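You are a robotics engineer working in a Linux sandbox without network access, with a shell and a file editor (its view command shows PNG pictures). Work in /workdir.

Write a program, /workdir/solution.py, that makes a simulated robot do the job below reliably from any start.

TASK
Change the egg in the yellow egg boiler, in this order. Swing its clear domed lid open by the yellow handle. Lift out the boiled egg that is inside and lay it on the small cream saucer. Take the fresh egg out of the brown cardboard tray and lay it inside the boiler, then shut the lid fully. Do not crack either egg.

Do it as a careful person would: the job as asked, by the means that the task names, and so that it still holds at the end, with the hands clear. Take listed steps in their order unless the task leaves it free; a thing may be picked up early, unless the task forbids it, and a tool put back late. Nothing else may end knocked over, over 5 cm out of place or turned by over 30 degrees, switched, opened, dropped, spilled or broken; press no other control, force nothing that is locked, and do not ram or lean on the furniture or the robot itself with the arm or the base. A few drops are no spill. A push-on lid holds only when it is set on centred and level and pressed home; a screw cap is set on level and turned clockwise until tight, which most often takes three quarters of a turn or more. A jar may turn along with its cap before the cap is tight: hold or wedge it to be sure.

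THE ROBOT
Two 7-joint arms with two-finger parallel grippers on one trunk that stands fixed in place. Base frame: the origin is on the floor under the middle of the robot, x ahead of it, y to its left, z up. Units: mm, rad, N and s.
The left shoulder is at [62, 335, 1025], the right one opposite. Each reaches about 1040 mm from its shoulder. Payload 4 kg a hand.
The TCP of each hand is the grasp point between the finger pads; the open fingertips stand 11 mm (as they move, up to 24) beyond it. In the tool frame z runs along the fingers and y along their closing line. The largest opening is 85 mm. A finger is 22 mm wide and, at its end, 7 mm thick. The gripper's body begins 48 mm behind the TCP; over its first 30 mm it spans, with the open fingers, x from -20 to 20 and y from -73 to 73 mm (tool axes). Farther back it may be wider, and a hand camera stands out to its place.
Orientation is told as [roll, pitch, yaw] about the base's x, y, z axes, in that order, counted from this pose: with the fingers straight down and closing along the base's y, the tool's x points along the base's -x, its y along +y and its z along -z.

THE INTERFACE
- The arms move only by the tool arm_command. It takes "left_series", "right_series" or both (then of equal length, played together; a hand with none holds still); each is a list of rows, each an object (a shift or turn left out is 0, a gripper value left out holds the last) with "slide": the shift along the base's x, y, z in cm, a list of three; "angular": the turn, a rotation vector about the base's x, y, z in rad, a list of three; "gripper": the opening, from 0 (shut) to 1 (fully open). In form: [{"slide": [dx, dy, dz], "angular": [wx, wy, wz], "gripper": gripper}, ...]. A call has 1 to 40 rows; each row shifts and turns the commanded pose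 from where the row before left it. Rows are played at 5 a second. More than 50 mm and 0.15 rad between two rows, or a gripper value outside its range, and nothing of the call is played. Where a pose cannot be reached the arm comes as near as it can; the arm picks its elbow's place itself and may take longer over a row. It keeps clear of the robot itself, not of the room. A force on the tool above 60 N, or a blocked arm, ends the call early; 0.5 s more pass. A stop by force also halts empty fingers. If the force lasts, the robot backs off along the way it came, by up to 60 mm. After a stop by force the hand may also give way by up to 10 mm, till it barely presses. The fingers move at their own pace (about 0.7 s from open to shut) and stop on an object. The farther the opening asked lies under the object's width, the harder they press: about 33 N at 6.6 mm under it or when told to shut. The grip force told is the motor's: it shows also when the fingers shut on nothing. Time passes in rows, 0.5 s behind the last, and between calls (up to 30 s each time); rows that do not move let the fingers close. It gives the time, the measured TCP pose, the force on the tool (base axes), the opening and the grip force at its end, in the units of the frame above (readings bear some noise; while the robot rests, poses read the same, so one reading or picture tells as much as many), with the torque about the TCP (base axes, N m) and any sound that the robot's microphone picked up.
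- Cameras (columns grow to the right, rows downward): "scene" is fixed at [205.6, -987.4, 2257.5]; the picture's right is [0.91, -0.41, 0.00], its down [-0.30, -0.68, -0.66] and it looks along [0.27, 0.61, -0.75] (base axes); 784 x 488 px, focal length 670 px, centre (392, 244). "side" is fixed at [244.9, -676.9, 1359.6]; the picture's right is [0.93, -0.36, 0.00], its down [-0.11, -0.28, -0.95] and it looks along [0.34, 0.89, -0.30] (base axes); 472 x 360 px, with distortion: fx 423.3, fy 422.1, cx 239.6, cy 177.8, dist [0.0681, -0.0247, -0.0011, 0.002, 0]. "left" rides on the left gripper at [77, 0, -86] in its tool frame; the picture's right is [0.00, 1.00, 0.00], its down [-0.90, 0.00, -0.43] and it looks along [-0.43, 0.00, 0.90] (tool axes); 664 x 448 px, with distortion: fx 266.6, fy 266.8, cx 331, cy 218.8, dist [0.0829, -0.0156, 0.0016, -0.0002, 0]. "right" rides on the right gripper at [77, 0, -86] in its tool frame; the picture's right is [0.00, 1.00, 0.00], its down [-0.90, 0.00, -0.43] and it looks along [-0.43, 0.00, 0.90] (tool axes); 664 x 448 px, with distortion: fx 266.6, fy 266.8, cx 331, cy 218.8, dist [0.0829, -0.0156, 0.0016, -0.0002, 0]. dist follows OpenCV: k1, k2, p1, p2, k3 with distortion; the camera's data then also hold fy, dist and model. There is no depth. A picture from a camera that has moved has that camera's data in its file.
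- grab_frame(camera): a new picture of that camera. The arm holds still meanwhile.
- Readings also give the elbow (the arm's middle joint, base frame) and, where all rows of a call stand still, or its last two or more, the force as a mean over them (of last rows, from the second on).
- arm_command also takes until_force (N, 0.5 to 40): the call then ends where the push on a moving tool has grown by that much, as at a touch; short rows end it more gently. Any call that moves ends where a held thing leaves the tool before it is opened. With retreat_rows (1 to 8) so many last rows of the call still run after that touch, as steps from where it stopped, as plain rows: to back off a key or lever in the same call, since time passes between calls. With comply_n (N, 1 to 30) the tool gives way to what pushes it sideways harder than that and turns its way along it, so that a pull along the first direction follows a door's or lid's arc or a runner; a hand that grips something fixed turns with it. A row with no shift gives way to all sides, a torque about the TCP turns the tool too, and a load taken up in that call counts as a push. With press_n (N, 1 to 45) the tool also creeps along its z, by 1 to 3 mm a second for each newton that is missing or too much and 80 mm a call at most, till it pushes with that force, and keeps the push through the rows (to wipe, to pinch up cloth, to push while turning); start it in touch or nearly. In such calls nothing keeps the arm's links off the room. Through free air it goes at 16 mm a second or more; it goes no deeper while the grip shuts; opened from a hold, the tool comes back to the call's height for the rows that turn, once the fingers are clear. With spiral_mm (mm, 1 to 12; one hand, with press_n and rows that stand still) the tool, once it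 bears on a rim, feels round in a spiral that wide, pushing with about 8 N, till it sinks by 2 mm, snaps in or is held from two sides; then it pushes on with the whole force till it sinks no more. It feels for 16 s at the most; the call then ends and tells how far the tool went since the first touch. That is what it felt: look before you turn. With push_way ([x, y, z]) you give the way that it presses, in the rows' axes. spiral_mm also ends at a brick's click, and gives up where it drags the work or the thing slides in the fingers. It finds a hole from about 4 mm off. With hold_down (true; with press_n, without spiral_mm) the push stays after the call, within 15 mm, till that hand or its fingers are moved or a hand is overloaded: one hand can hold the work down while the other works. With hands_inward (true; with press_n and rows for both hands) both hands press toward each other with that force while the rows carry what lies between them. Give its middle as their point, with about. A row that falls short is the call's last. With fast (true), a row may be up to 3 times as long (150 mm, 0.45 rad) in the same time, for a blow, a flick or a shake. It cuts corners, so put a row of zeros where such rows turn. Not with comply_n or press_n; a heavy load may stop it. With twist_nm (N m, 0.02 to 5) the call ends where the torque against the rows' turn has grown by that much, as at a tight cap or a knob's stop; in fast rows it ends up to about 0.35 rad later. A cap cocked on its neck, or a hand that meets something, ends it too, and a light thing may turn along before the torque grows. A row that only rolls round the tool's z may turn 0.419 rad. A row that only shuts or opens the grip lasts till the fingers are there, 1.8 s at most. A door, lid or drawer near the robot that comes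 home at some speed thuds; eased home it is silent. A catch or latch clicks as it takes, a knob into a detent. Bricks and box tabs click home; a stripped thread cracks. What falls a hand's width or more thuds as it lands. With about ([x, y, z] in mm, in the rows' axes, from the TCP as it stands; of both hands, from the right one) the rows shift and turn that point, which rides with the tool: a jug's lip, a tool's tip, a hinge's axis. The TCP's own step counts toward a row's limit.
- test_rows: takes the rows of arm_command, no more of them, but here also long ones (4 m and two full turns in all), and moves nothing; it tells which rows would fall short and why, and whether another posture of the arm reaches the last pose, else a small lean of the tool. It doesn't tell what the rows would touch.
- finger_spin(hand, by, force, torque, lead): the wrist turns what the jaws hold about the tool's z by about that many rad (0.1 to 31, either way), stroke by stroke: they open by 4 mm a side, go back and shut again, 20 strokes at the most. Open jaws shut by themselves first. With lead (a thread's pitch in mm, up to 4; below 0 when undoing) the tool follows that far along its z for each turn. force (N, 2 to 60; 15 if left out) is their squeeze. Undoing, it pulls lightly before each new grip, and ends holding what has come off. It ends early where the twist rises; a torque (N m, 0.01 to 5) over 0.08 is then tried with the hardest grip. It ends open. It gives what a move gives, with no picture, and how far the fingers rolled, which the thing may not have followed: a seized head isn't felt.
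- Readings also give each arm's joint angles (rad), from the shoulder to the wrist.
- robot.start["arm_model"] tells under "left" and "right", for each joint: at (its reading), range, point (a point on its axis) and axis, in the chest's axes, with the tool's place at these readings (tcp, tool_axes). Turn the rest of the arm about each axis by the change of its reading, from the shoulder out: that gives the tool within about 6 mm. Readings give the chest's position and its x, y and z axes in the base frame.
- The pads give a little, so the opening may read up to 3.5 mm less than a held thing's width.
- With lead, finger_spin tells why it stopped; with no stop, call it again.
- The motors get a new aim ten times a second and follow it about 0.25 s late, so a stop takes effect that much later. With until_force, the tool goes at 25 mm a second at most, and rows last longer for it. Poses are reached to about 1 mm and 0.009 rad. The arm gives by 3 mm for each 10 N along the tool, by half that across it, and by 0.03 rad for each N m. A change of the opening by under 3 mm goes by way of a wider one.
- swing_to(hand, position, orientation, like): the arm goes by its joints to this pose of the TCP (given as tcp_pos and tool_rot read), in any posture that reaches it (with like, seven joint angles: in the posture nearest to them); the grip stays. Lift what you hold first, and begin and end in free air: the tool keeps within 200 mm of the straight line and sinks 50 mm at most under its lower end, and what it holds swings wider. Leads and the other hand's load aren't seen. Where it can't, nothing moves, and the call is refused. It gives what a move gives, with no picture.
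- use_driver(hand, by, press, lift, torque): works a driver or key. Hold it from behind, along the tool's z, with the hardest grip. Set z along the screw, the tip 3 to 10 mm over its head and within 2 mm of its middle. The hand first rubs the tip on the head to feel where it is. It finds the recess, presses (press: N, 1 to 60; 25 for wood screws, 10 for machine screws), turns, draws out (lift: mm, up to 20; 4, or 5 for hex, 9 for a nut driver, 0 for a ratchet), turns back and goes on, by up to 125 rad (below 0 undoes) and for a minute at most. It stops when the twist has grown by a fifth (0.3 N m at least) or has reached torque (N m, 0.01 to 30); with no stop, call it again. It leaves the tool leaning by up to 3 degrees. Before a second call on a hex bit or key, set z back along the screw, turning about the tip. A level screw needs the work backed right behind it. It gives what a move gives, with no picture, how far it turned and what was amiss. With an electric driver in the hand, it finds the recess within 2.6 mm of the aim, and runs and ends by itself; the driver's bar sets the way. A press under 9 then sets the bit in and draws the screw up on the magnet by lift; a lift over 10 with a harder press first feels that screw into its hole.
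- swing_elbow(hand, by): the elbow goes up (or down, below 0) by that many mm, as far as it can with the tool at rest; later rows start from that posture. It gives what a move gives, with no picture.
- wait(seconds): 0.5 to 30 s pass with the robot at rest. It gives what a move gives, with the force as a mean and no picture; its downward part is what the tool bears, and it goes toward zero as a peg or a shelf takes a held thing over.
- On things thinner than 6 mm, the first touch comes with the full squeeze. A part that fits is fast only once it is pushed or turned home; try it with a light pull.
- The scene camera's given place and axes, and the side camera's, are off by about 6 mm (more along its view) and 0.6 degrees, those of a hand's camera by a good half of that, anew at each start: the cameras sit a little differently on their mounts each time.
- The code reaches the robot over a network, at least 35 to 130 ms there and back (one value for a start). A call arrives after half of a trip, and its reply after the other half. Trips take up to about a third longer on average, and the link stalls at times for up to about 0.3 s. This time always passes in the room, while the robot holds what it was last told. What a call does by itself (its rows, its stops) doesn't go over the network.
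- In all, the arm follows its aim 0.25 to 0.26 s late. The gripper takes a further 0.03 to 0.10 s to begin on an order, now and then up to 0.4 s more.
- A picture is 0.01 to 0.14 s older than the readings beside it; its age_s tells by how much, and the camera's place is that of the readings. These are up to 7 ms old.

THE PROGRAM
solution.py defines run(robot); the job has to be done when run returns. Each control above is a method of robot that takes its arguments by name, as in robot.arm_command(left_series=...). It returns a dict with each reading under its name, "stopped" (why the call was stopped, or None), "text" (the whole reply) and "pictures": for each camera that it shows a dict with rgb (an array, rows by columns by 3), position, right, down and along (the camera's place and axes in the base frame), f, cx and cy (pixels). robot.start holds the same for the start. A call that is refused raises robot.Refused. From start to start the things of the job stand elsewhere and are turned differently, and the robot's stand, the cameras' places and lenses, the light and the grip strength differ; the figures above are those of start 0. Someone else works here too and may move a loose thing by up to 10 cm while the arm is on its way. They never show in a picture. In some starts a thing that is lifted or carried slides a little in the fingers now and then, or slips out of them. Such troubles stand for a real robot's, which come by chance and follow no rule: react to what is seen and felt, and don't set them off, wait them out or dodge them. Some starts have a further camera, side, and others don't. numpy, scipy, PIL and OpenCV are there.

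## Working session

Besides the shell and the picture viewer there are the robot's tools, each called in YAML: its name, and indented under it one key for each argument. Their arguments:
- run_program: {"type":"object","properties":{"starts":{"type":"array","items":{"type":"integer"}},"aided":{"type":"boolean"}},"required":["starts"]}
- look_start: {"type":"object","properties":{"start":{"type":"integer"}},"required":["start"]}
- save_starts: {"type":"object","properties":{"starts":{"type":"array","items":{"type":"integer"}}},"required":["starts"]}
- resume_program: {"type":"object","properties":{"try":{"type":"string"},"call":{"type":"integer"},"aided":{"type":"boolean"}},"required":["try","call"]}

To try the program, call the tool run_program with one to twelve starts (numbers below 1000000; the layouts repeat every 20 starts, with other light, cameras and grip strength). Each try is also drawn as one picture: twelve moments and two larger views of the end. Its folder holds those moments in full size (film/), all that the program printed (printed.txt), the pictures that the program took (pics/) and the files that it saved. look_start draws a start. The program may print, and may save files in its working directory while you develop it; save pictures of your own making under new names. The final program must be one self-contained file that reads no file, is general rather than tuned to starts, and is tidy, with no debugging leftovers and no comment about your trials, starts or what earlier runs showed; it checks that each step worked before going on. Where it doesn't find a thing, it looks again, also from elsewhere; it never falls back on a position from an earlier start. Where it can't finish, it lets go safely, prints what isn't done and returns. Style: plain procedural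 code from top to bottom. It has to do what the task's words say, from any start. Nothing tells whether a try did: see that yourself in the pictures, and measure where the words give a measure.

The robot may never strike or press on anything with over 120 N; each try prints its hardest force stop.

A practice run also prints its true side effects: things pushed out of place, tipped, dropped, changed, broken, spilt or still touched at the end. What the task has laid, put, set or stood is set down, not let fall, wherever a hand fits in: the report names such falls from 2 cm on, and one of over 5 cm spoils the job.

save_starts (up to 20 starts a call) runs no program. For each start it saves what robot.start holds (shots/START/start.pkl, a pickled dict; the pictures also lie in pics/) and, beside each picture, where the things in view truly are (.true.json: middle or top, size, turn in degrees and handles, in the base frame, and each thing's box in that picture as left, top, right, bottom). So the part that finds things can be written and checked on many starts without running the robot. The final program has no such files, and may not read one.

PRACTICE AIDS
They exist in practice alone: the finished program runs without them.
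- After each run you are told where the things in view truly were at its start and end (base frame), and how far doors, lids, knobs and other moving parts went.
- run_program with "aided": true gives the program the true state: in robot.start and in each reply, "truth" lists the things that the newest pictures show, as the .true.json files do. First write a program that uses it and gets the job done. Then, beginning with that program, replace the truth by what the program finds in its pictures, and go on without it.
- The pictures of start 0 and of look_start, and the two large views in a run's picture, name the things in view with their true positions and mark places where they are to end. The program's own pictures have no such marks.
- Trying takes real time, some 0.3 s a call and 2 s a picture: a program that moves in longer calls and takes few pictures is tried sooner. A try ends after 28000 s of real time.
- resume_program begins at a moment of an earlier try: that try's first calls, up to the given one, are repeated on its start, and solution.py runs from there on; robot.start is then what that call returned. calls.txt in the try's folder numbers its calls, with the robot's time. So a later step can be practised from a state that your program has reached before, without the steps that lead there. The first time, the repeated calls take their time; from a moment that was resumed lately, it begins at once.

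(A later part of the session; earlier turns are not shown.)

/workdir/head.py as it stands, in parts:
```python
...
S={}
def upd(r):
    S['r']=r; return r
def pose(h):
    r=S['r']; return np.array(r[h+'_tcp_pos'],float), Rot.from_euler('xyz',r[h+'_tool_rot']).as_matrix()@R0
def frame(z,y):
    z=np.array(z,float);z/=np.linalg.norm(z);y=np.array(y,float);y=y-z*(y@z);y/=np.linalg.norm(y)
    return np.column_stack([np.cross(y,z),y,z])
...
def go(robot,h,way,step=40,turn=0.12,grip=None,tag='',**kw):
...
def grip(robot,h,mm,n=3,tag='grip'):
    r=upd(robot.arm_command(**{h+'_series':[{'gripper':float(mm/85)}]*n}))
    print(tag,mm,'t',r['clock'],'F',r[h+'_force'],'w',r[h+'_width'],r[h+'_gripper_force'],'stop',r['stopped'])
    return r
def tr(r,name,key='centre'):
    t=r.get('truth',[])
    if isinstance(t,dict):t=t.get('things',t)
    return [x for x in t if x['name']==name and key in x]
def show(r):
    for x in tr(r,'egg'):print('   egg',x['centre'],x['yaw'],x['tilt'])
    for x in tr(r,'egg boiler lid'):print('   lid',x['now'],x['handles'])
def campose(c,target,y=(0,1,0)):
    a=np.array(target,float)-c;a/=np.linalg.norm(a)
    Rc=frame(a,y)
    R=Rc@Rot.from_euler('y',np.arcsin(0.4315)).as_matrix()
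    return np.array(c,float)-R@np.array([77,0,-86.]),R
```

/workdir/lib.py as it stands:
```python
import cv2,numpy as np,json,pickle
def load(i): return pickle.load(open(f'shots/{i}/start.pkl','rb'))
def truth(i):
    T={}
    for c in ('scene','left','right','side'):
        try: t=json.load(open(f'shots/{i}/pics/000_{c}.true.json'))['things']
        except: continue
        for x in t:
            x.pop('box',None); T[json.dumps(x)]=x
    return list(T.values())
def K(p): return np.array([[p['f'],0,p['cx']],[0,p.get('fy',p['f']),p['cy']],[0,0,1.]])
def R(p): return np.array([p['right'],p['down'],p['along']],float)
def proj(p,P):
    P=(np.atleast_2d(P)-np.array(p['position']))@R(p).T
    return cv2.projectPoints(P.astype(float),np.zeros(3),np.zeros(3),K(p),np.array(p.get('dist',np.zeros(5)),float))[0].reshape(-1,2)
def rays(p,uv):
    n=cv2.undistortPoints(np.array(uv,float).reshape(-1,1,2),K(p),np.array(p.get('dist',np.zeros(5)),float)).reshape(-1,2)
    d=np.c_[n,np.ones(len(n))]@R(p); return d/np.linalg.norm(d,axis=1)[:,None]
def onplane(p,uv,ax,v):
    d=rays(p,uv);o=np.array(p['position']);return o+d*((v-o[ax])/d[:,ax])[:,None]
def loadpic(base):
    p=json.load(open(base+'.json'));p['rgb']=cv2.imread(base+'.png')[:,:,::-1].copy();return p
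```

View /workdir/runs/002_start4/film.png

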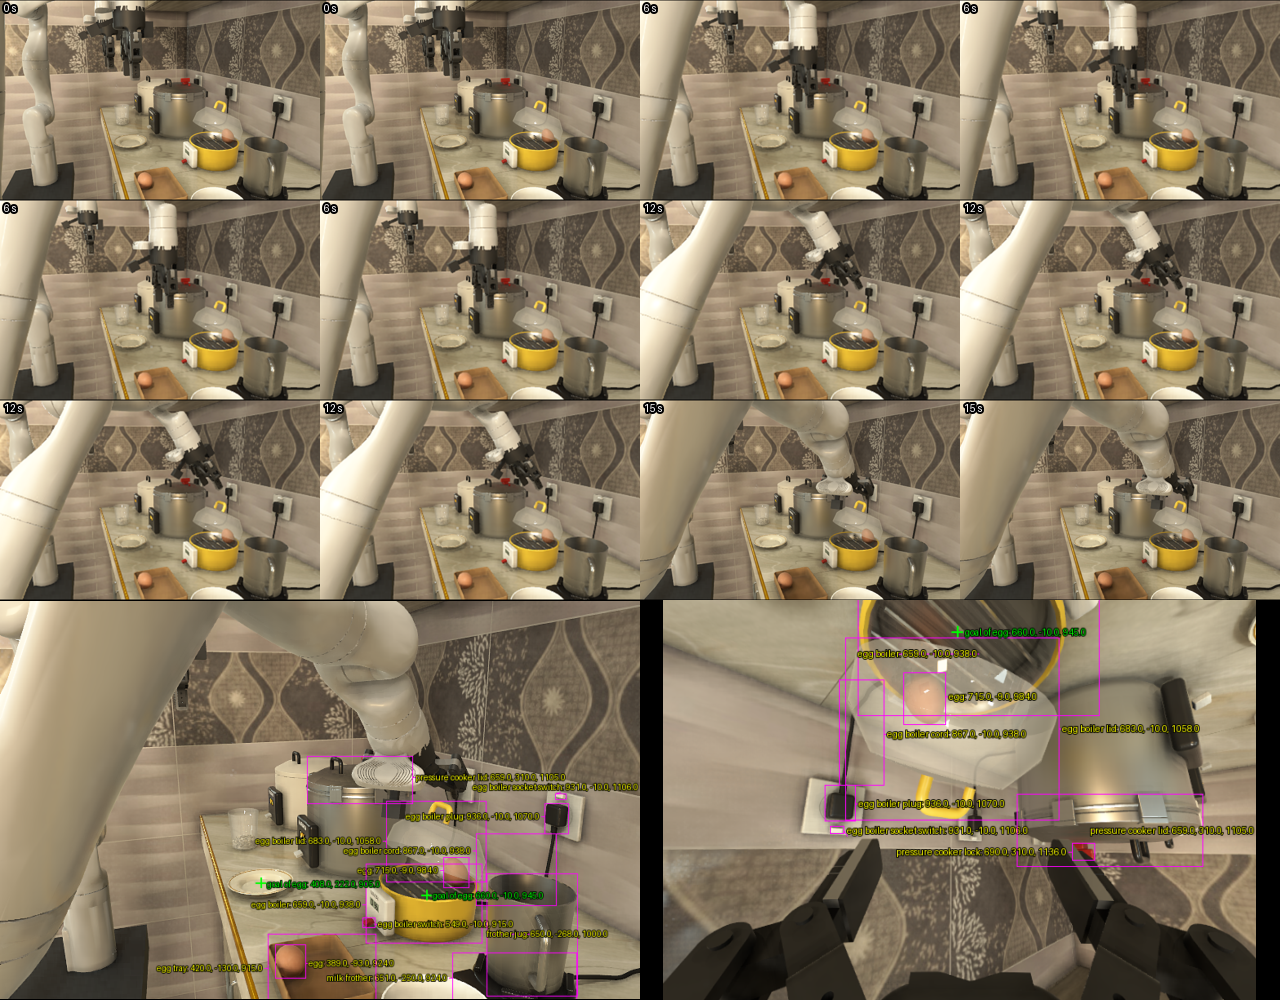

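```bash
cd /workdir; cat >> head.py <<'E'
def snap(robot,c='right',quiet=False):
    r=robot.grab_frame(camera=c);S['pic']=r
    if not quiet: show(r)
    return r
E
cat head.py > solution.py; cat >> solution.py <<'E'
def run(robot):
    r=upd(robot.start)
    B=np.array(tr(r,'egg boiler','top')[0]['top'])
    h='right'
    Rd=frame([0,0,-1],[0,1,0])
    go(robot,'left',[([300,350,1235],Rd)])
    r=go(robot,h,[([450,-110,1080],Rd)]);snap(robot)
    r=go(robot,h,[([420,-90,1000],Rd)]);snap(robot)
    r=go(robot,h,[([450,-90,1150],Rd)])
    for c,t in (([-230,0,200],[0,0,60]),([-170,0,110],[0,0,100]),([-130,0,260],[20,0,90]),([-130,-130,200],[0,0,90]),([-30,-160,220],[20,0,100])):
        c=B+c;t=B+t;a=t-c
        p,R=campose(c,t,[-a[1],a[0],0])
        r=go(robot,h,[(p,R)]) if p[2]>1150 or p[0]<B[0]-100 else None
        print(p,R[:,2]*100, r is None)
        if r is None:
            R=Rot.from_rotvec(-R[:,1]*0.15).as_matrix()@R; p=c-R@np.array([77,0,-86.])
            r=go(robot,h,[(p,R)])
        snap(robot)
E
python3 - <<'E'
exec(open('/workdir/head.py').read())
B=np.array([660,-10,945])
for c,t in (([-230,0,200],[0,0,60]),([-170,0,110],[0,0,100]),([-130,0,260],[20,0,90]),([-130,-130,200],[0,0,90]),([-30,-160,220],[20,0,100])):
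    c=B+c;t=B+t;a=t-c
    p,R=campose(c,t,[-a[1],a[0],0]);print(p,R[:,2]*100)
E
```

```text
[ 541.5  -10.  1115. ] [ 54.6   0.  -83.8]
[ 602.5  -10.  1080.8] [ 87.5   0.  -48.4]
[ 627.6  -10.  1143.3] [ 27.3   0.  -96.2]
[ 609.   -61.  1115.9] [ 39.1  39.1 -83.3]
[ 662.5  -66.  1126.8] [ 14.4  46.  -87.6]
```

```bash
cd /workdir; cat head.py > solution.py; cat >> solution.py <<'E'
def run(robot):
    r=upd(robot.start)
    B=np.array(tr(r,'egg boiler','top')[0]['top'])
    h='right'
    Rd=frame([0,0,-1],[0,1,0])
    go(robot,'left',[([300,350,1235],Rd)])
    r=go(robot,h,[([450,-110,1080],Rd)]);snap(robot)
    r=go(robot,h,[([420,-90,1000],Rd)]);snap(robot)
    r=go(robot,h,[([450,-90,1150],Rd)])
    for c,t,k in (([-230,0,200],[0,0,60],0.0),([-230,0,120],[0,0,100],0.1),([-130,0,280],[20,0,90],0.1),([-140,-140,230],[0,0,90],0.1),([-50,-190,260],[20,0,100],0.1)):
        c=B+c;t=B+t;a=t-c
        p,R=campose(c,t,[-a[1],a[0],0])
        R=Rot.from_rotvec(-R[:,1]*k).as_matrix()@R; p=c-R@np.array([77,0,-86.])
        r=go(robot,h,[(p,R)])
        snap(robot);snap(robot,'scene')
E
```

```text
(no output)
```

run_program:
  starts: [4]
  aided: true

```text
start 4: the program ran to its end; ended at 18 s after 21 calls; force stops 0; side effects: none; picture: runs/003_start4/film.png
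truly, at the start (base frame, mm): egg boiler lid middle [683.0, -10.0, 1058.0], turned to 22.7 degrees (shut 0.0, open 100.0); egg middle [715.0, -9.0, 984.0], turned 85.0 degrees; saucer top [408.0, 222.0, 905.0], turned -155.0 degrees; egg middle [389.0, -93.0, 924.0], turned -20.0 degrees; egg boiler top [660.0, -10.0, 945.0], turned -90.0 degrees; egg tray middle [420.0, -130.0, 915.0], turned 90.0 degrees; saucer middle [408.0, 222.0, 911.0], turned -155.0 degrees; pressure cooker switch middle [513.0, 310.0, 935.0], turned to -0.0 degrees (shut 0.0, open 40.0); pressure cooker lid middle [659.0, 310.0, 1105.0], turned to -0.0 degrees (shut 0.0, open 98.0); milk jug middle [429.0, -380.0, 968.0], turned -180.0 degrees; egg boiler switch middle [549.0, -10.0, 915.0], turned to -0.0 degrees (shut 0.0, open 40.0); pressure cooker lock middle [690.0, 310.0, 1136.0], turned to 0.0 degrees (shut 0.0, open 90.0); frother jug middle [650.0, -268.0, 1000.0], turned -120.0 degrees; milk frother switch middle [569.0, -272.0, 915.0], turned to -0.0 degrees (shut 0.0, open 40.0); pressure cooker middle [659.0, 310.0, 995.0], turned -90.0 degrees; egg boiler middle [659.0, -10.0, 938.0], turned -90.0 degrees
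truly, at the end (base frame, mm): egg boiler lid middle [683.0, -10.0, 1058.0], turned to 22.7 degrees (shut 0.0, open 100.0); egg middle [715.0, -9.0, 984.0], turned 85.0 degrees; saucer top [408.0, 222.0, 905.0], turned -155.0 degrees; egg middle [389.0, -93.0, 924.0], turned -20.0 degrees; egg boiler top [660.0, -10.0, 945.0], turned -90.0 degrees; frother jug middle [650.0, -268.0, 1000.0], turned -120.0 degrees; egg boiler middle [659.0, -10.0, 938.0], turned -90.0 degrees; egg boiler switch middle [549.0, -10.0, 915.0], turned to -0.0 degrees (shut 0.0, open 40.0); milk frother middle [651.0, -250.0, 924.0], turned -90.0 degrees; milk frother switch middle [569.0, -272.0, 915.0], turned to -0.0 degrees (shut 0.0, open 40.0); egg boiler socket switch middle [931.0, -10.0, 1106.0], turned to 40.0 degrees (shut 0.0, open 40.0); egg boiler plug middle [936.0, -10.0, 1070.0], turned -90.0 degrees; egg tray middle [420.0, -130.0, 915.0], turned 90.0 degrees; egg boiler cord middle [867.0, -10.0, 938.0]; rice cup middle [420.0, 510.0, 948.0], turned 90.0 degrees; milk frother plug middle [936.0, -250.0, 1070.0], turned -90.0 degrees
truly, parts that move: egg boiler lid turns from 0 (shut) to 100 (open) degrees: 22.7 at the start, 22.7 to 22.7 on the way, 22.7 at the end; pressure cooker switch turns from 0 (shut) to 40 (open) degrees: -0 at the start, -0 to -0 on the way, -0 at the end; pressure cooker lid turns from 0 (shut) to 98 (open) degrees: -0 at the start, -0 to -0 on the way, -0 at the end; egg boiler switch turns from 0 (shut) to 40 (open) degrees: -0 at the start, -0 to -0 on the way, -0 at the end; pressure cooker lock turns from 0 (shut) to 90 (open) degrees: 0 at the start, 0 to 0 on the way, 0 at the end; milk frother switch turns from 0 (shut) to 40 (open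) degrees: -0 at the start, -0 to -0 on the way, -0 at the end; egg boiler socket switch turns from 0 (shut) to 40 (open) degrees: 40 at the start, 40 to 40 on the way, 40 at the end
  0.9  0.6] rot err 0.001 F [0.3, -0.6, 0.1] T [0.03, 0.02, -0.02] w 85.2 0.1 stop None []
 t 3.4 pos [ 449.4 -110.1 1079.8] err [-0.6 -0.1 -0.2] rot err 0.003 F [-0.8, 0.0, 0.5] T [-0.02, 0.0, 0.05] w 85.3 0.1 stop None []
   egg [715.0, -9.0, 984.0] 85.0 21
   egg [389.0, -93.0, 924.0] -20.0 96
   lid 22.7 [[683.0, -10.0, 1108.0]]
 t 4.7 pos [ 419.2  -90.2 1000.6] err [-0.8 -0.2  0.6] rot err 0.003 F [-0.1, -0.1, -0.6] T [0.0, -0.01, 0.01] w 85.3 0.1 stop None []
   egg [715.0, -9.0, 984.0] 85.0 21
   egg [389.0, -93.0, 924.0] -20.0 96
   lid 22.7 [[683.0, -10.0, 1108.0]]
 t 6.1 pos [ 449.7  -89.5 1150.6] err [-0.3  0.5  0.6] rot err 0.003 F [-0.5, 0.5, -0.8] T [-0.01, 0.01, 0.03] w 85.3 0.0 stop None []
 t 7.7 pos [ 543.1  -10.4 1115.1] err [ 1.6 -0.4  0.1] rot err 0.002 F [0.2, 0.1, -0.3] T [0.0, 0.01, 0.02] w 85.3 0.1 stop None []
   egg [715.0, -9.0, 984.0] 85.0 21
   egg [389.0, -93.0, 924.0] -20.0 96
   lid 22.7 [[683.0, -10.0, 1108.0]]
   egg [715.0, -9.0, 984.0] 85.0 21
   egg [389.0, -93.0, 924.0] -20.0 96
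   lid 22.7 [[683.0, -10.0, 1108.0]]
 t 9.6 pos [ 540.6   -9.  1097.1] err [ 0.2  1.  -1.7] rot err 0.003 F [-0.4, 0.0, -0.5] T [-0.02, -0.02, 0.0] w 85.3 0.0 stop None []
   egg [715.0, -9.0, 984.0] 85.0 21
   egg [389.0, -93.0, 924.0] -20.0 96
   lid 22.7 [[683.0, -10.0, 1108.0]]
   egg [715.0, -9.0, 984.0] 85.0 21
   egg [389.0, -93.0, 924.0] -20.0 96
   lid 22.7 [[683.0, -10.0, 1108.0]]
 t 12.6 pos [ 629.5  -10.  1167.9] err [-0.8  0.   0.1] rot err 0.003 F [0.6, -0.6, 0.1] T [0.01, 0.01, -0.01] w 85.3 0.0 stop None []
   egg [715.0, -9.0, 984.0] 85.0 21
   egg [389.0, -93.0, 924.0] -20.0 96
   lid 22.7 [[683.0, -10.0, 1108.0]]
   egg [715.0, -9.0, 984.0] 85.0 21
   egg [389.0, -93.0, 924.0] -20.0 96
   lid 22.7 [[683.0, -10.0, 1108.0]]
 t 15.3 pos [ 600.1  -71.3 1149.1] err [ 0.7 -0.7  0.6] rot err 0.007 F [0.3, -0.7, 0.6] T [-0.03, 0.01, 0.0] w 85.3 0.0 stop None []
   egg [715.0, -9.0, 984.0] 85.0 21
   egg [389.0, -93.0, 924.0] -20.0 96
   lid 22.7 [[683.0, -10.0, 1108.0]]
   egg [715.0, -9.0, 984.0] 85.0 21
   egg [389.0, -93.0, 924.0] -20.0 96
   lid 22.7 [[683.0, -10.0, 1108.0]]
 t 17.5 pos [ 624.5  -83.  1160.1] err [-23.8  13.  -12.5] rot err 0.221 F [0.0, -0.1, -0.4] T [-0.01, 0.0, 0.03] w 85.3 0.0 stop None []
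   egg [715.0, -9.0, 984.0] 85.0 21
   egg [389.0, -93.0, 924.0] -20.0 96
   lid 22.7 [[683.0, -10.0, 1108.0]]
   egg [715.0, -9.0, 984.0] 85.0 21
   egg [389.0, -93.0, 924.0] -20.0 96
   lid 22.7 [[683.0, -10.0, 1108.0]]
```

```bash
cd /workdir; cat > mont.py <<'E'
import sys,cv2,numpy as np,glob,os
# mont.py cols scale files...
cols=int(sys.argv[1]);sc=float(sys.argv[2]);fs=sys.argv[3:]
ims=[]
for f in fs:
    im=cv2.imread(f);im=cv2.resize(im,None,fx=sc,fy=sc,interpolation=cv2.INTER_CUBIC if sc>1 else cv2.INTER_AREA)
    cv2.putText(im,'/'.join(f.split('/')[-3::2])[:-4],(4,14),0,0.45,(0,0,255),1);ims.append(im)
H=max(i.shape[0] for i in ims);W=max(i.shape[1] for i in ims)
ims=[cv2.copyMakeBorder(i,0,H-i.shape[0],0,W-i.shape[1],0) for i in ims]
while len(ims)%cols: ims.append(ims[0]*0)
cv2.imwrite('tmp/a.png',np.vstack([np.hstack(ims[i:i+cols]) for i in range(0,len(ims),cols)]))
E
ls runs/003_start4/pics/*.png; python3 mont.py 2 1.1 $(ls runs/003_start4/pics/*right.png | sed -n 2,7p)
```

```text
runs/003_start4/pics/000_left.png
runs/003_start4/pics/000_right.png
runs/003_start4/pics/000_scene.png
runs/003_start4/pics/000_side.png
runs/003_start4/pics/003_right.png
runs/003_start4/pics/005_right.png
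runs/003_start4/pics/009_right.png
runs/003_start4/pics/010_scene.png
runs/003_start4/pics/012_right.png
runs/003_start4/pics/013_scene.png
runs/003_start4/pics/015_right.png
runs/003_start4/pics/016_scene.png
runs/003_start4/pics/018_right.png
runs/003_start4/pics/019_scene.png
runs/003_start4/pics/021_right.png
runs/003_start4/pics/022_scene.png
```

View /workdir/tmp/a.png

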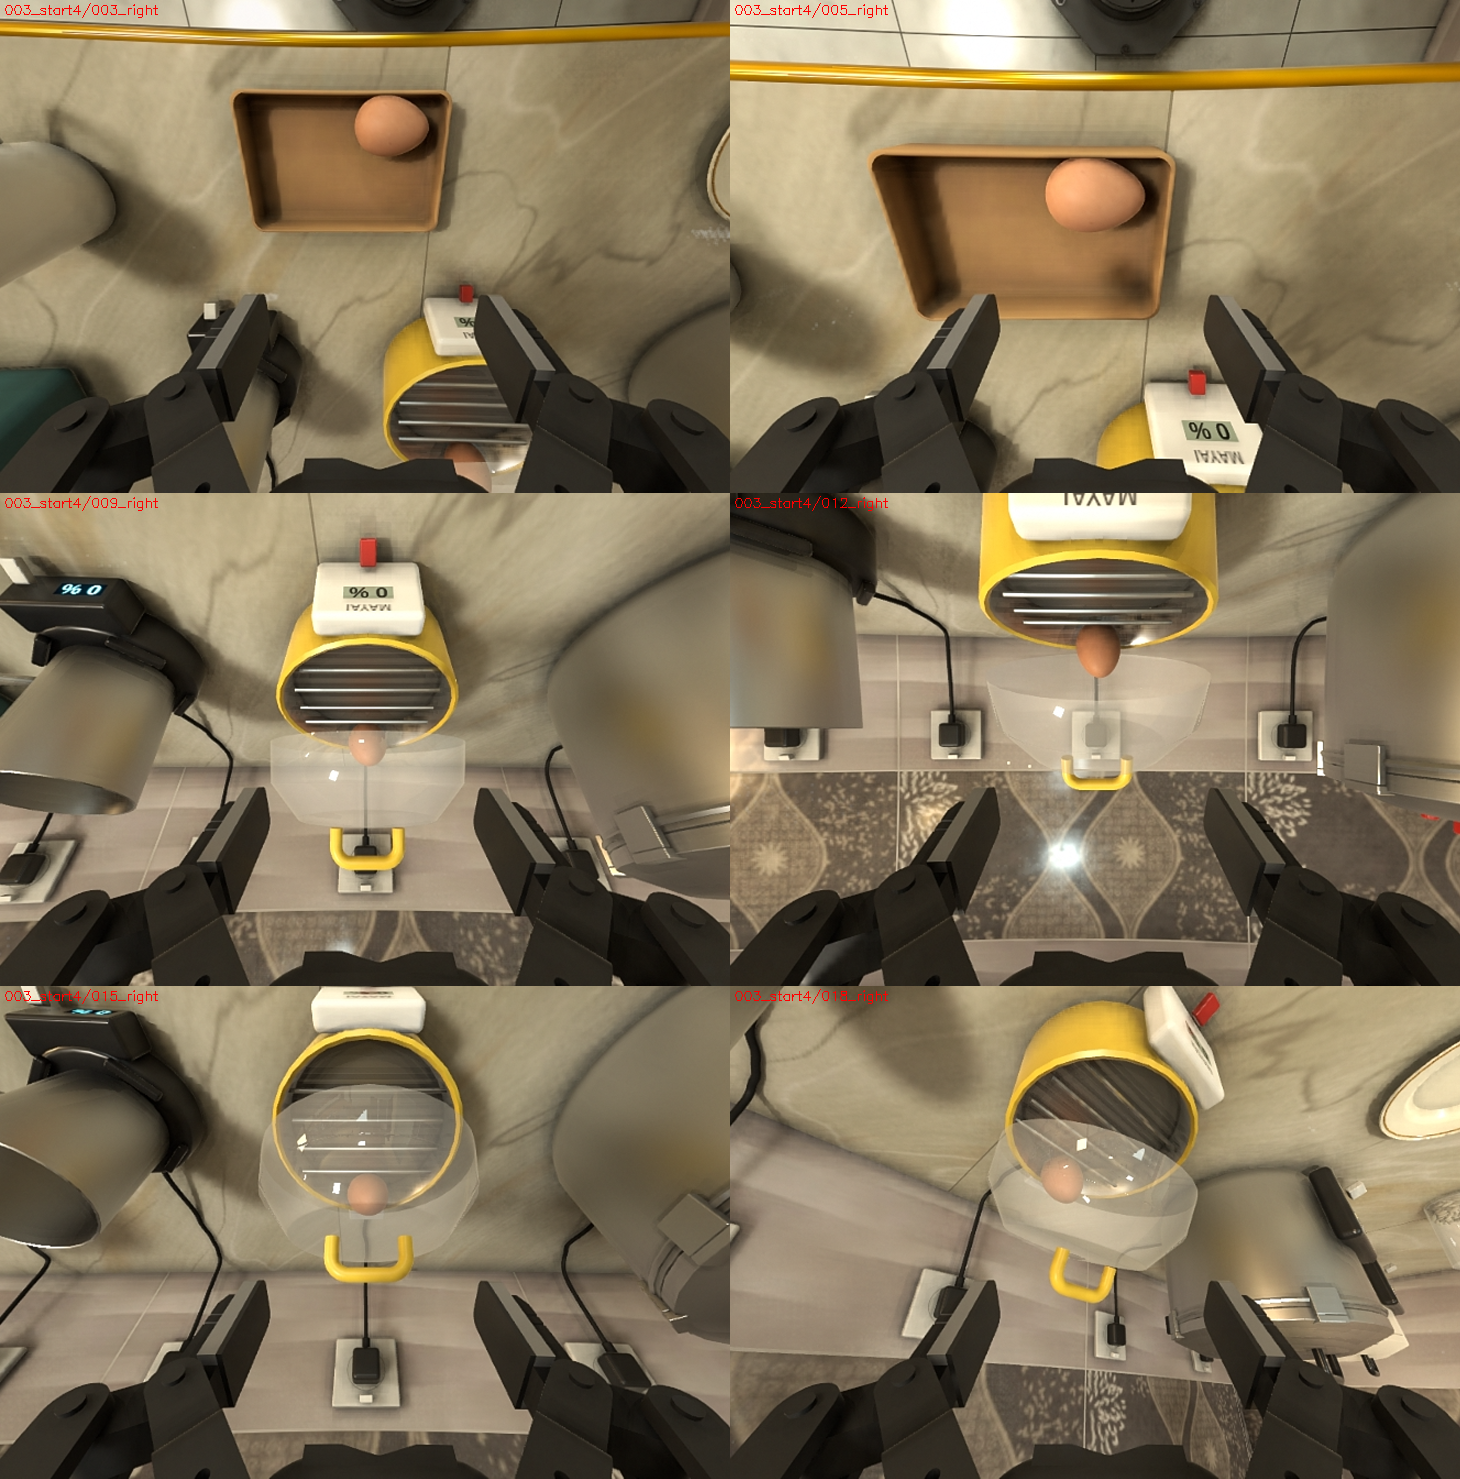

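```bash
cd /workdir; cat > ov.py <<'E'
from lib import *
def lidpt(piv,th,f,y,h):
    th=np.radians(th);f,y,h=np.broadcast_arrays(f,y,h)
    return np.array(piv)+np.stack([-f*np.cos(th)+h*np.sin(th),y,f*np.sin(th)+h*np.cos(th)],-1)
def over(base,curves,center,s=110,z=3.4):
    p=loadpic(base);c=proj(p,center)[0]
    M=np.array([[z,0,z*(s-c[0])],[0,z,z*(s-c[1])]])
    im=cv2.warpAffine(p['rgb'][:,:,::-1].copy(),M,(int(2*s*z),int(2*s*z)),flags=cv2.INTER_CUBIC)
    for C,col in curves:
        uv=proj(p,C)*z+M[:,2]
        for q in uv: cv2.circle(im,(int(q[0]*16),int(q[1]*16)),16,col,-1,cv2.LINE_AA,4)
    return im
if __name__=='__main__':
    a=np.linspace(0,2*np.pi,90);piv=[754,-10,980];cur=[]
    cur.append((np.c_[660+85*np.cos(a),-10+85*np.sin(a),975+0*a],(255,0,0)))
    cur.append((np.c_[660+79*np.cos(a),-10+79*np.sin(a),975+0*a],(255,0,0)))
    for r,h in((85,-3),(89,25),(62,60)): cur.append((lidpt(piv,22.7,94+r*np.cos(a),r*np.sin(a),h),(0,0,255)))
    t=np.linspace(0,1,12)
    cur.append((lidpt(piv,22.7,115,-25+50*t,91),(255,0,0)))
    for y in(-25,25):cur.append((lidpt(piv,22.7,115,y,60+31*t),(255,0,0)))
    for x in(-37.5,-12.5,12.5,37.5): cur.append((np.c_[660+x+0*t,-10-50+100*t,963+0*t],(0,255,0)))
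    d='runs/003_start4/pics/'
    ims=[over(d+n,cur,[680,-10,1030],s=140 if 'right' in n else 100,z=2.6 if 'right' in n else 3.64) for n in('009_right','012_right','015_right','000_scene')]
    cv2.imwrite('tmp/a.png',np.vstack([np.hstack(ims[:2]),np.hstack(ims[2:])]))
E
python3 ov.py
```

```text
(no output)
```

View /workdir/tmp/a.png

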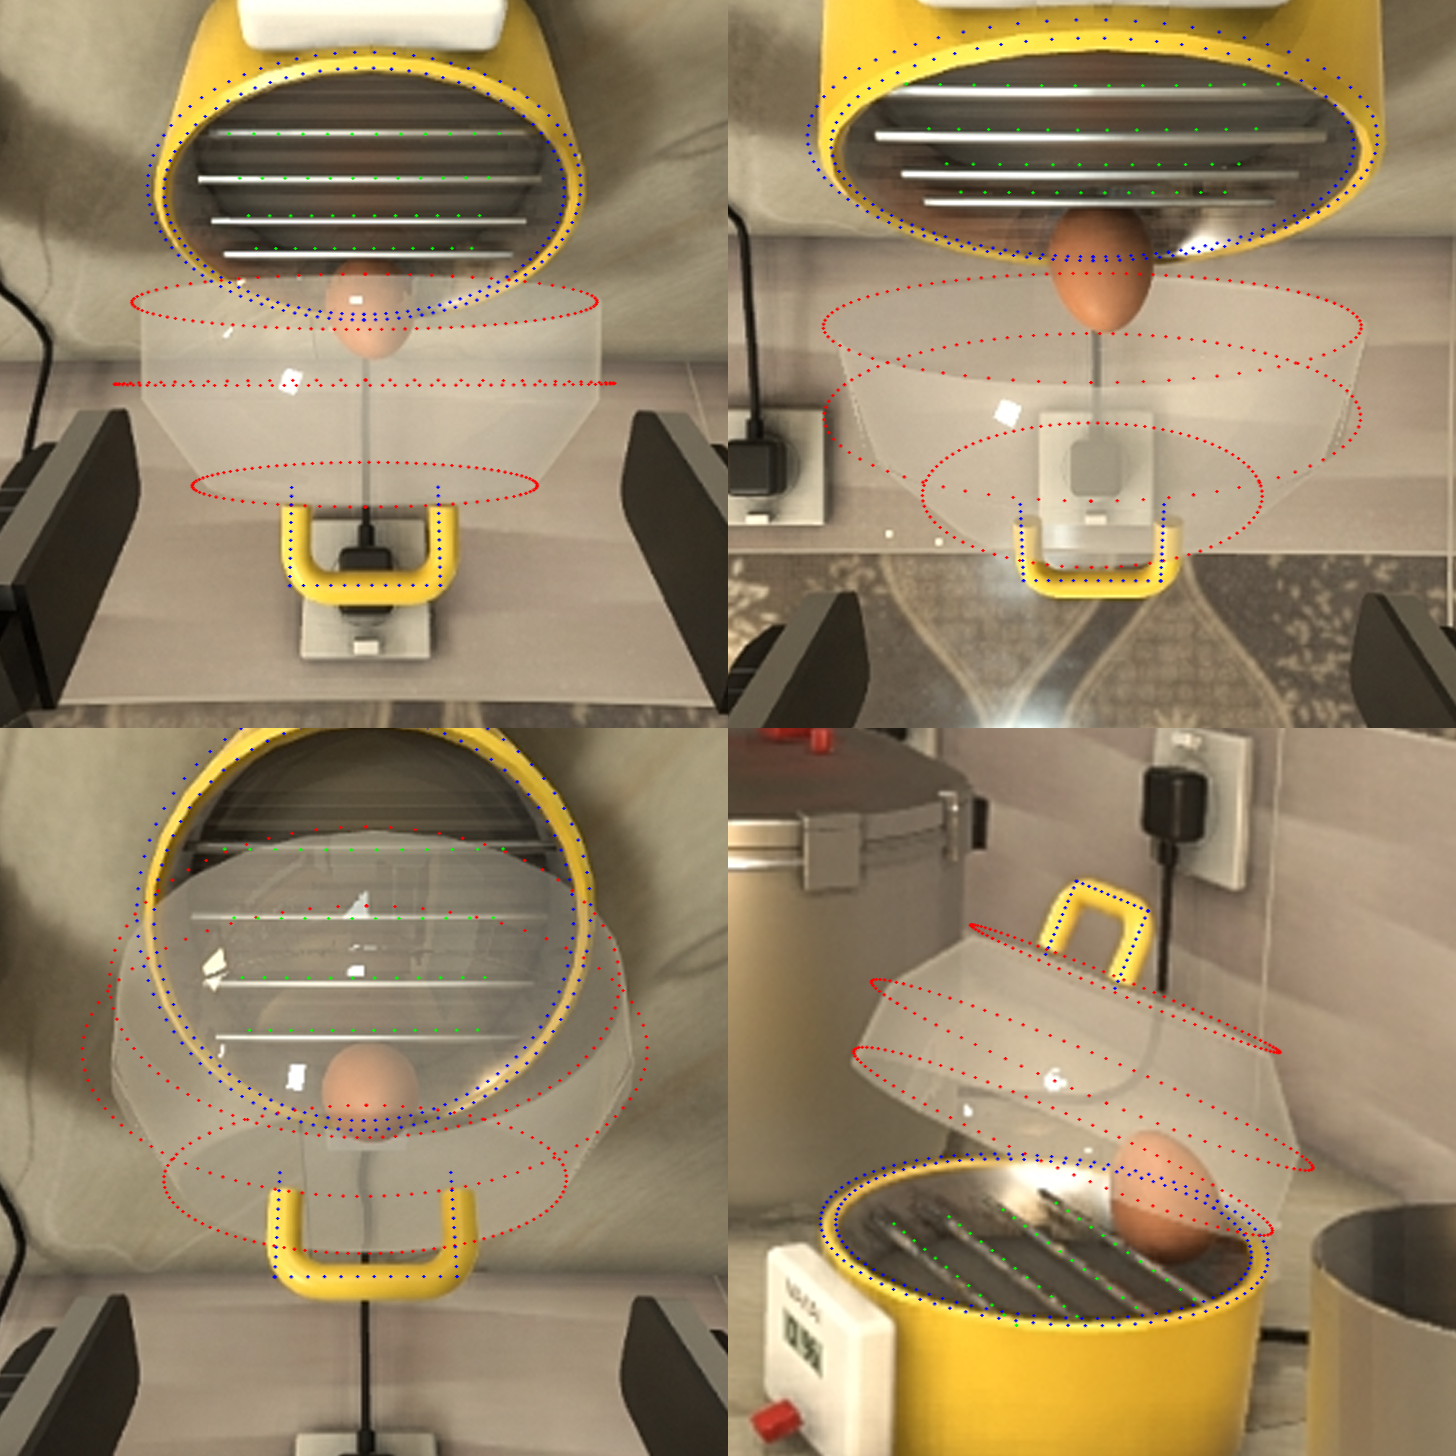

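```bash
cd /workdir; cat > geo.py <<'E'
import numpy as np
from scipy.spatial.transform import Rotation as Rot
def box(c,h,R=np.eye(3),d=5):
    g=[np.linspace(-a,a,max(2,int(2*a/d)+1)) for a in h]
    P=np.stack(np.meshgrid(*g,indexing='ij'),-1).reshape(-1,3)
    P=P[(np.abs(np.abs(P)-h)<1e-6).any(1)]
    return P@R.T+c
def link(a,b,hx,t):
    a=np.array([0,*a]);b=np.array([0,*b]);d=b-a;L=np.linalg.norm(d);z=d/L;x=np.array([1.,0,0]);y=np.cross(z,x)
    return box((a+b)/2,np.array([hx,t,L/2+t*0.7]),np.column_stack([x,y,z]))
def tipz(w):
    dy=37-(85.4-w)/2; return 11+np.sqrt(57.5**2-dy**2)-44
def gripper(w):
    T=138.4;dy=37-(85.4-w)/2;dz=np.sqrt(57.5**2-dy**2)
    piv=np.array([13.2+dy,60.9+dz-T]);out=piv+[18,-6.5]
    ang=np.arctan2(37,44)-np.arctan2(dy,dz);ang*=0.8/0.795
    drv=np.array([30.6+31.5*np.cos(ang)+3.76*np.sin(ang),54.9+31.5*np.sin(ang)-3.76*np.cos(ang)-T])
    tz=tipz(w)
    pad=box(np.array([0,w/2+3.7,tz-18.75]),np.array([11,3.7,18.75]),d=4)
    F=[link([w/2+9,tz-12],[w/2+10,tz-40],7.5,3.5),link(piv,out,13.5,6),link([13.2,60.9-T],piv,19.5,5.5),link(out,drv,13.5,6),link([30.6,54.9-T],drv,10,6)]
    F=np.vstack(F);F=np.vstack([F,F*[1,-1,1]]);pad=np.vstack([pad,pad*[1,-1,1]])
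    a=np.linspace(0,2*np.pi,30,endpoint=False)
    B=[np.c_[r*np.cos(a),r*np.sin(a),z+0*a] for z,r in[(-88,37.5),(-100,37.5),(-115,38),(-135,40),(-150,46),(-180,46),(-220,44),(-260,44),(-310,50)]]
    B.append(box(np.array([0,0,-76]),np.array([20,36,12]),d=8))
    B.append(box(np.array([-45,0,-102]),np.array([11,12,18]),d=8))
    B.append(box(np.array([83,0,-98]),np.array([15,15,15]),Rot.from_euler('y',-0.446).as_matrix(),d=8))
    B.append(box(np.array([65,0,-160]),np.array([25,45,12]),d=12))
    return pad,F,np.vstack(B)
PROF=np.array([[0,-4],[85,-4],[84,28],[58,60],[0,60]],float)
def sd_lid(Q): # lid frame f,y,h from pivot
    r=np.hypot(Q[:,0]-94,Q[:,1]);p=np.c_[r,Q[:,2]];d=[];s=[]
    for a,b in zip(PROF[:-1],PROF[1:]):
        e=b-a;t=np.clip((p-a)@e/(e@e),0,1);d.append(np.linalg.norm(p-a-t[:,None]*e,axis=1));n=np.array([e[1],-e[0]])/np.linalg.norm(e);s.append((p-a)@n)
    s=np.max(s,0);return np.where(s>0,np.min(d,0),s)
def Lm(th):
    t=np.radians(th);return np.array([[-np.cos(t),0,np.sin(t)],[0,1,0],[np.sin(t),0,np.cos(t)]]).T  # cols f,y,h (symmetric)
def frame(z,y):
    z=np.array(z,float);z/=np.linalg.norm(z);y=np.array(y,float);y=y-z*(y@z);y/=np.linalg.norm(y)
    return np.column_stack([np.cross(y,z),y,z])
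HC=np.array([[115,-25,h] for h in np.arange(62,84,3)]+[[115,-17-8*np.cos(a),83+8*np.sin(a)] for a in np.linspace(0,np.pi/2,5)]+[[115,y,91] for y in np.arange(-14,1,3)])
HC=np.vstack([HC,HC*[1,-1,1]])
def sd_handle(Q): return np.min(np.linalg.norm(Q[:,None]-HC[None],axis=2),1)-5.5
SH=np.array([62,-335,1025.])
def room(P,B):
    d=[B[0]+265-P[:,0],np.maximum(1524-P[:,2],B[0]-20-P[:,0]),np.maximum(np.hypot(P[:,0]-B[0]+10,P[:,1]-B[1]+258)-55,P[:,2]-1060),
       np.maximum(np.hypot(P[:,0]-B[0],P[:,1]-B[1]-320)-140,P[:,2]-1150),np.maximum(np.hypot(P[:,0]-B[0],P[:,1]-B[1])-85,P[:,2]-975),P[:,2]-900]
    return np.min(d,0)
E
cat > opt1.py <<'E'
from geo import *
from scipy.optimize import differential_evolution as de
np.set_printoptions(precision=2,suppress=True,linewidth=200)
G={w:gripper(w) for w in(11,)}
def ev(x,B,th,mode,flip,full=False):
    az,el,ins=x[:3];u=np.array([-np.cos(el)*np.cos(az),-np.cos(el)*np.sin(az),np.sin(el)]);L=Lm(th);piv=np.array([B[0]+94,B[1],980])
    g,t={'leg':([115,-25,80],[0,0,1]),'corner':([115,-22.7,88.7],[0,.707,.707]),'bar':([115,-12,91],[0,1,0])}[mode]
    g=piv+L@np.array(g);t=L@np.array(t);R=frame(-u,np.cross(u,t)*flip)
    p=g-R[:,2]*(tipz(11)-ins)
    pad,F,Bd=G[11];P=np.vstack([pad,F,Bd])@R.T+p
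    c1=sd_lid((P-piv)@L).min();c2=room(P,B).min();reach=np.linalg.norm(p+309.5*u-SH)
    if full: return c1,c2,reach,u,u@L,R[:,0]
    return -min(c1,c2-15)+max(0,reach-728)
for B in([710,-10],[660,-10],[660,-60],[610,-10]):
  for th in(60,70,80,90):
    for mode in('leg','corner','bar'):
      best=None
      for flip in(1,-1):
        r=de(ev,[(-.5,2),(0,1.57),(9,10)],args=(B,th,mode,flip),maxiter=15,popsize=8,seed=0,polish=False)
        if best is None or r.fun<best[0]:best=(r.fun,r.x,flip)
      o=ev(best[1],B,th,mode,best[2],True)
      print(B,th,mode,best[2],np.degrees(best[1][:2]).round(),'clr %.1f room %.0f reach %.0f'%o[:3],*o[4:])
E
time python3 opt1.py
```

```text
[710, -10] 60 leg 1 [72. 34.] clr 7.4 room 69 reach 727 [ 0.61 -0.79  0.06] [-0.88 -0.05 -0.47]
[710, -10] 60 corner 1 [78. 19.] clr 7.0 room 26 reach 728 [ 0.37 -0.93 -0.01] [-0.65 -0.12 -0.75]
[710, -10] 60 bar 1 [59. 43.] clr 0.1 room 84 reach 727 [ 0.78 -0.63  0.02] [ 0.3  -0.78 -0.55]
[710, -10] 70 leg -1 [66. 35.] clr 1.4 room 77 reach 728 [ 0.65 -0.75 -0.11] [ 0.91 -0.09  0.41]
[710, -10] 70 corner 1 [79.  0.] clr 3.1 room 20 reach 728 [ 0.07 -0.98 -0.19] [-0.88  0.18 -0.43]
[710, -10] 70 bar 1 [67. 31.] clr -10.0 room 60 reach 728 [ 0.59 -0.79 -0.15] [ 0.44 -0.61 -0.66]
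[710, -10] 80 leg 1 [67. 28.] clr -4.5 room 59 reach 728 [ 0.52 -0.81 -0.26] [-0.93  0.22 -0.31]
[710, -10] 80 corner -1 [74.  1.] clr 0.7 room 19 reach 728 [ 0.06 -0.96 -0.26] [ 0.93 -0.26  0.27]
[710, -10] 80 bar 1 [74.  1.] clr -4.0 room 21 reach 728 [ 0.06 -0.96 -0.27] [ 0.96 -0.28 -0.05]
[710, -10] 90 leg -1 [72.  6.] clr -8.3 room 27 reach 728 [ 0.11 -0.94 -0.31] [ 0.95 -0.31  0.04]
[710, -10] 90 corner 1 [70.  3.] clr -2.2 room 21 reach 728 [ 0.06 -0.94 -0.33] [-0.94  0.33 -0.12]
[710, -10] 90 bar -1 [70.  0.] clr -4.9 room 12 reach 728 [ 0.01 -0.94 -0.33] [-0.94  0.34  0.02]
[660, -10] 60 leg 1 [71. 37.] clr 8.3 room 76 reach 688 [ 0.65 -0.75  0.08] [-0.89 -0.06 -0.45]
[660, -10] 60 corner -1 [87. 21.] clr 13.0 room 64 reach 727 [ 0.33 -0.93  0.13] [0.71 0.22 0.67]
[660, -10] 60 bar 1 [66. 50.] clr 6.2 room 91 reach 728 [ 0.8  -0.59  0.15] [ 0.19 -0.81 -0.55]
[660, -10] 70 leg 1 [77. 37.] clr 6.6 room 82 reach 728 [ 0.62 -0.78  0.03] [-0.95 -0.03 -0.32]
[660, -10] 70 corner 1 [86. 10.] clr 8.3 room 28 reach 728 [ 0.18 -0.98 -0.01] [-0.86 -0.02 -0.5 ]
[660, -10] 70 bar 1 [84.  0.] clr 0.1 room 35 reach 711 [ 0.04 -0.99 -0.1 ] [ 0.99 -0.1  -0.01]
[660, -10] 80 leg 1 [78. 27.] clr 1.0 room 62 reach 728 [ 0.47 -0.87 -0.1 ] [-0.97  0.09 -0.22]
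[660, -10] 80 corner 1 [83.  1.] clr 5.6 room 32 reach 728 [ 0.03 -0.99 -0.11] [-0.97  0.11 -0.21]
[660, -10] 80 bar -1 [82.  0.] clr 2.2 room 39 reach 720 [ 0.03 -0.99 -0.14] [-0.99  0.14  0.  ]
[660, -10] 90 leg -1 [77. 21.] clr -3.7 room 16 reach 728 [ 0.36 -0.91 -0.21] [ 0.98 -0.2   0.08]
[660, -10] 90 corner 1 [80.  3.] clr 3.5 room 43 reach 727 [ 0.05 -0.98 -0.18] [-0.98  0.18 -0.07]
[660, -10] 90 bar -1 [80.  0.] clr 2.7 room 43 reach 728 [ 0.   -0.98 -0.18] [-0.98  0.18  0.01]
[660, -60] 60 leg 1 [72. 37.] clr 8.3 room 75 reach 686 [ 0.64 -0.76  0.08] [-0.89 -0.06 -0.45]
[660, -60] 60 corner -1 [86. 22.] clr 13.0 room 66 reach 728 [ 0.35 -0.92  0.14] [0.7  0.23 0.68]
[660, -60] 60 bar 1 [66. 52.] clr 7.1 room 95 reach 728 [ 0.81 -0.56  0.17] [ 0.17 -0.83 -0.54]
[660, -60] 70 leg 1 [77. 37.] clr 6.7 room 83 reach 728 [ 0.63 -0.78  0.04] [-0.95 -0.03 -0.32]
[660, -60] 70 corner 1 [85. 10.] clr 8.1 room 29 reach 728 [ 0.2  -0.98 -0.02] [-0.85 -0.02 -0.52]
[660, -60] 70 bar 1 [72. 40.] clr -1.8 room 81 reach 728 [ 0.69 -0.72 -0.  ] [ 0.25 -0.69 -0.68]
[660, -60] 80 leg 1 [76. 31.] clr 0.9 room 73 reach 728 [ 0.54 -0.83 -0.12] [-0.97  0.1  -0.23]
[660, -60] 80 corner 1 [83.  1.] clr 5.3 room 32 reach 728 [ 0.04 -0.99 -0.12] [-0.97  0.12 -0.22]
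[660, -60] 80 bar -1 [83.  1.] clr 1.9 room 37 reach 727 [ 0.03 -0.99 -0.13] [-0.99  0.13  0.07]
[660, -60] 90 leg 1 [77. 20.] clr -4.0 room 47 reach 728 [ 0.35 -0.91 -0.21] [-0.98  0.2  -0.08]
[660, -60] 90 corner 1 [79.  3.] clr 3.3 room 43 reach 728 [ 0.05 -0.98 -0.19] [-0.98  0.18 -0.07]
[660, -60] 90 bar -1 [79.  0.] clr 2.1 room 43 reach 728 [ 0.   -0.98 -0.19] [-0.98  0.19  0.02]
[610, -10] 60 leg 1 [73. 36.] clr 8.3 room 73 reach 644 [ 0.63 -0.77  0.08] [-0.89 -0.07 -0.45]
[610, -10] 60 corner 1 [100.   6.] clr 15.9 room 35 reach 728 [ 0.01 -0.98  0.2 ] [-0.84 -0.2  -0.5 ]
[610, -10] 60 bar 1 [79. 51.] clr 11.8 room 91 reach 728 [ 0.74 -0.61  0.29] [ 0.09 -0.79 -0.61]
[610, -10] 70 leg 1 [79. 40.] clr 8.3 room 88 reach 700 [ 0.66 -0.75  0.08] [-0.96 -0.06 -0.29]
[610, -10] 70 corner 1 [94. 11.] clr 14.1 room 43 reach 728 [ 0.16 -0.98  0.14] [-0.88 -0.16 -0.45]
[610, -10] 70 bar 1 [80. 44.] clr 3.8 room 70 reach 728 [ 0.69 -0.71  0.12] [ 0.12 -0.71 -0.7 ]
[610, -10] 80 leg 1 [88. 27.] clr 6.2 room 58 reach 728 [ 0.45 -0.89  0.05] [-0.99 -0.04 -0.15]
[610, -10] 80 corner 1 [92.  2.] clr 10.8 room 41 reach 728 [ 0.03 -1.    0.04] [-0.98 -0.04 -0.2 ]
[610, -10] 80 bar 1 [83. 32.] clr -3.3 room 44 reach 728 [ 0.55 -0.84 -0.01] [ 0.15 -0.55 -0.82]
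[610, -10] 90 leg 1 [88. 16.] clr 1.6 room 39 reach 727 [ 0.28 -0.96 -0.04] [-1.    0.04 -0.01]
[610, -10] 90 corner 1 [89.  3.] clr 8.5 room 28 reach 728 [ 0.05 -1.   -0.03] [-1.    0.02 -0.05]
[610, -10] 90 bar -1 [88.  0.] clr 9.6 room 27 reach 726 [ 0.   -1.   -0.03] [-1.    0.03  0.02]
real	0m42.243s
user	0m42.134s
sys	0m0.106s
```

```bash
cd /workdir; cat > opt2.py <<'E'
from geo import *
np.set_printoptions(precision=2,suppress=True,linewidth=200)
pad,F,Bd=gripper(61)
for flip in(1,-1):
 for hh in (85,90):
  for beta in(-60,-80,-90,-95,-100,-105,-110):
    b=np.radians(beta);u=np.array([-np.sin(b),0,np.cos(b)]);L=Lm(0)
    R=frame(-(L@u),[0,flip,0]);p=L@np.array([115,0,hh])-R[:,2]*(tipz(61)-10)
    print(flip,hh,beta,[round(sd_lid((X@R.T+p)@L).min(),1) for X in(pad,F,Bd)],end=' ')
    o=[]
    for B in([710,40],[710,-10],[660,40],[660,-10],[610,-10]):
        m=0
        for th in range(20,100):
            L=Lm(th);w=np.array([B[0]+94,B[1],980])+L@(np.array([115,0,hh])+u*(309.5+tipz(61)-10))
            if np.linalg.norm(w-SH)<730:m=th
        o.append(m)
    print(o)
E
python3 opt2.py
```

```text
1 85 -60 [np.float64(10.5), np.float64(18.2), np.float64(57.1)] [28, 31, 33, 37, 42]
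1 85 -80 [np.float64(12.4), np.float64(11.9), np.float64(37.8)] [42, 45, 47, 51, 56]
1 85 -90 [np.float64(14.0), np.float64(6.1), np.float64(23.0)] [49, 53, 55, 58, 64]
1 85 -95 [np.float64(11.6), np.float64(3.3), np.float64(17.0)] [53, 56, 58, 62, 68]
1 85 -100 [np.float64(9.4), np.float64(0.8), np.float64(13.6)] [56, 60, 62, 66, 71]
1 85 -105 [np.float64(7.3), np.float64(-1.5), np.float64(11.1)] [60, 64, 66, 70, 75]
1 85 -110 [np.float64(5.3), np.float64(-4.5), np.float64(7.4)] [64, 67, 70, 73, 79]
1 90 -60 [np.float64(15.5), np.float64(23.2), np.float64(61.0)] [27, 31, 33, 36, 41]
1 90 -80 [np.float64(17.4), np.float64(16.6), np.float64(37.9)] [41, 45, 47, 50, 56]
1 90 -90 [np.float64(19.0), np.float64(10.8), np.float64(23.1)] [48, 52, 54, 58, 63]
1 90 -95 [np.float64(16.6), np.float64(8.2), np.float64(15.2)] [52, 56, 58, 61, 67]
1 90 -100 [np.float64(14.4), np.float64(5.4), np.float64(11.5)] [56, 59, 61, 65, 71]
1 90 -105 [np.float64(12.3), np.float64(2.6), np.float64(8.5)] [59, 63, 65, 69, 75]
1 90 -110 [np.float64(10.3), np.float64(-0.5), np.float64(6.5)] [63, 67, 69, 73, 79]
-1 85 -60 [np.float64(10.5), np.float64(18.2), np.float64(57.1)] [28, 31, 33, 37, 42]
-1 85 -80 [np.float64(12.4), np.float64(11.9), np.float64(41.1)] [42, 45, 47, 51, 56]
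-1 85 -90 [np.float64(14.0), np.float64(6.1), np.float64(30.0)] [49, 53, 55, 58, 64]
-1 85 -95 [np.float64(11.6), np.float64(3.3), np.float64(24.5)] [53, 56, 58, 62, 68]
-1 85 -100 [np.float64(9.4), np.float64(0.8), np.float64(18.4)] [56, 60, 62, 66, 71]
-1 85 -105 [np.float64(7.3), np.float64(-1.5), np.float64(11.6)] [60, 64, 66, 70, 75]
-1 85 -110 [np.float64(5.3), np.float64(-4.5), np.float64(4.4)] [64, 67, 70, 73, 79]
-1 90 -60 [np.float64(15.5), np.float64(23.2), np.float64(61.0)] [27, 31, 33, 36, 41]
-1 90 -80 [np.float64(17.4), np.float64(16.6), np.float64(44.2)] [41, 45, 47, 50, 56]
-1 90 -90 [np.float64(19.0), np.float64(10.8), np.float64(30.5)] [48, 52, 54, 58, 63]
-1 90 -95 [np.float64(16.6), np.float64(8.2), np.float64(24.6)] [52, 56, 58, 61, 67]
-1 90 -100 [np.float64(14.4), np.float64(5.4), np.float64(18.5)] [56, 59, 61, 65, 71]
-1 90 -105 [np.float64(12.3), np.float64(2.6), np.float64(11.8)] [59, 63, 65, 69, 75]
-1 90 -110 [np.float64(10.3), np.float64(-0.5), np.float64(4.5)] [63, 67, 69, 73, 79]
```

```bash
cd /workdir; cat >> head.py <<'E'
def Lm(th):
    t=np.radians(th);return np.array([[-np.cos(t),0,np.sin(t)],[0,1,0],[np.sin(t),0,np.cos(t)]])
def tipz(w):
    dy=37-(85.4-w)/2; return 11+np.sqrt(57.5**2-dy**2)-44
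def pitched(a):
    a=np.radians(a);return frame([np.sin(a),0,-np.cos(a)],[0,1,0])
def lidang(robot,c='scene'):
    r=robot.grab_frame(camera=c);show(r);return tr(r,'egg boiler lid')[0]['now']
E
cat head.py > solution.py; cat >> solution.py <<'E'
def run(robot):
    r=upd(robot.start)
    lid=tr(r,'egg boiler lid')[0];piv=np.array(lid['pivot']);th0=lid['now']
    h='right'
    go(robot,'left',[([300,350,1235],pitched(0))])
    def hp(th,beta,back=0):
        R=pitched(-(th+beta));return piv+Lm(th)@np.array([115,0,87])-R[:,2]*(tipz(61)-12+back),R
    go(robot,h,[hp(th0,-70,70)]);snap(robot)
    go(robot,h,[hp(th0,-70)],step=15);snap(robot)
    grip(robot,h,58);snap(robot)
    for a,b,ba,bb in((th0,35,-70,-78),(35,45,-78,-86),(45,58,-86,-94)):
        go(robot,h,[hp(t,be) for t,be in zip(np.linspace(a,b,5)[1:],np.linspace(ba,bb,5)[1:])]);lidang(robot)
    snap(robot)
    grip(robot,h,85);lidang(robot)
    go(robot,h,[hp(58,-94,70)],step=15);upd(robot.wait(seconds=3));lidang(robot);snap(robot)
    grip(robot,h,0)
    # probe: does the lid stay where it is put?
    def pp(th,back=0):
        R=pitched(75);return piv+Lm(th)@np.array([179,0,-4])-R[:,2]*(12+back)+[0,0,0],R
    p,R=pose(h);go(robot,h,[(p+[-100,0,-10],pitched(60))])
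    lidang(robot)
E
```

```text
(no output)
```

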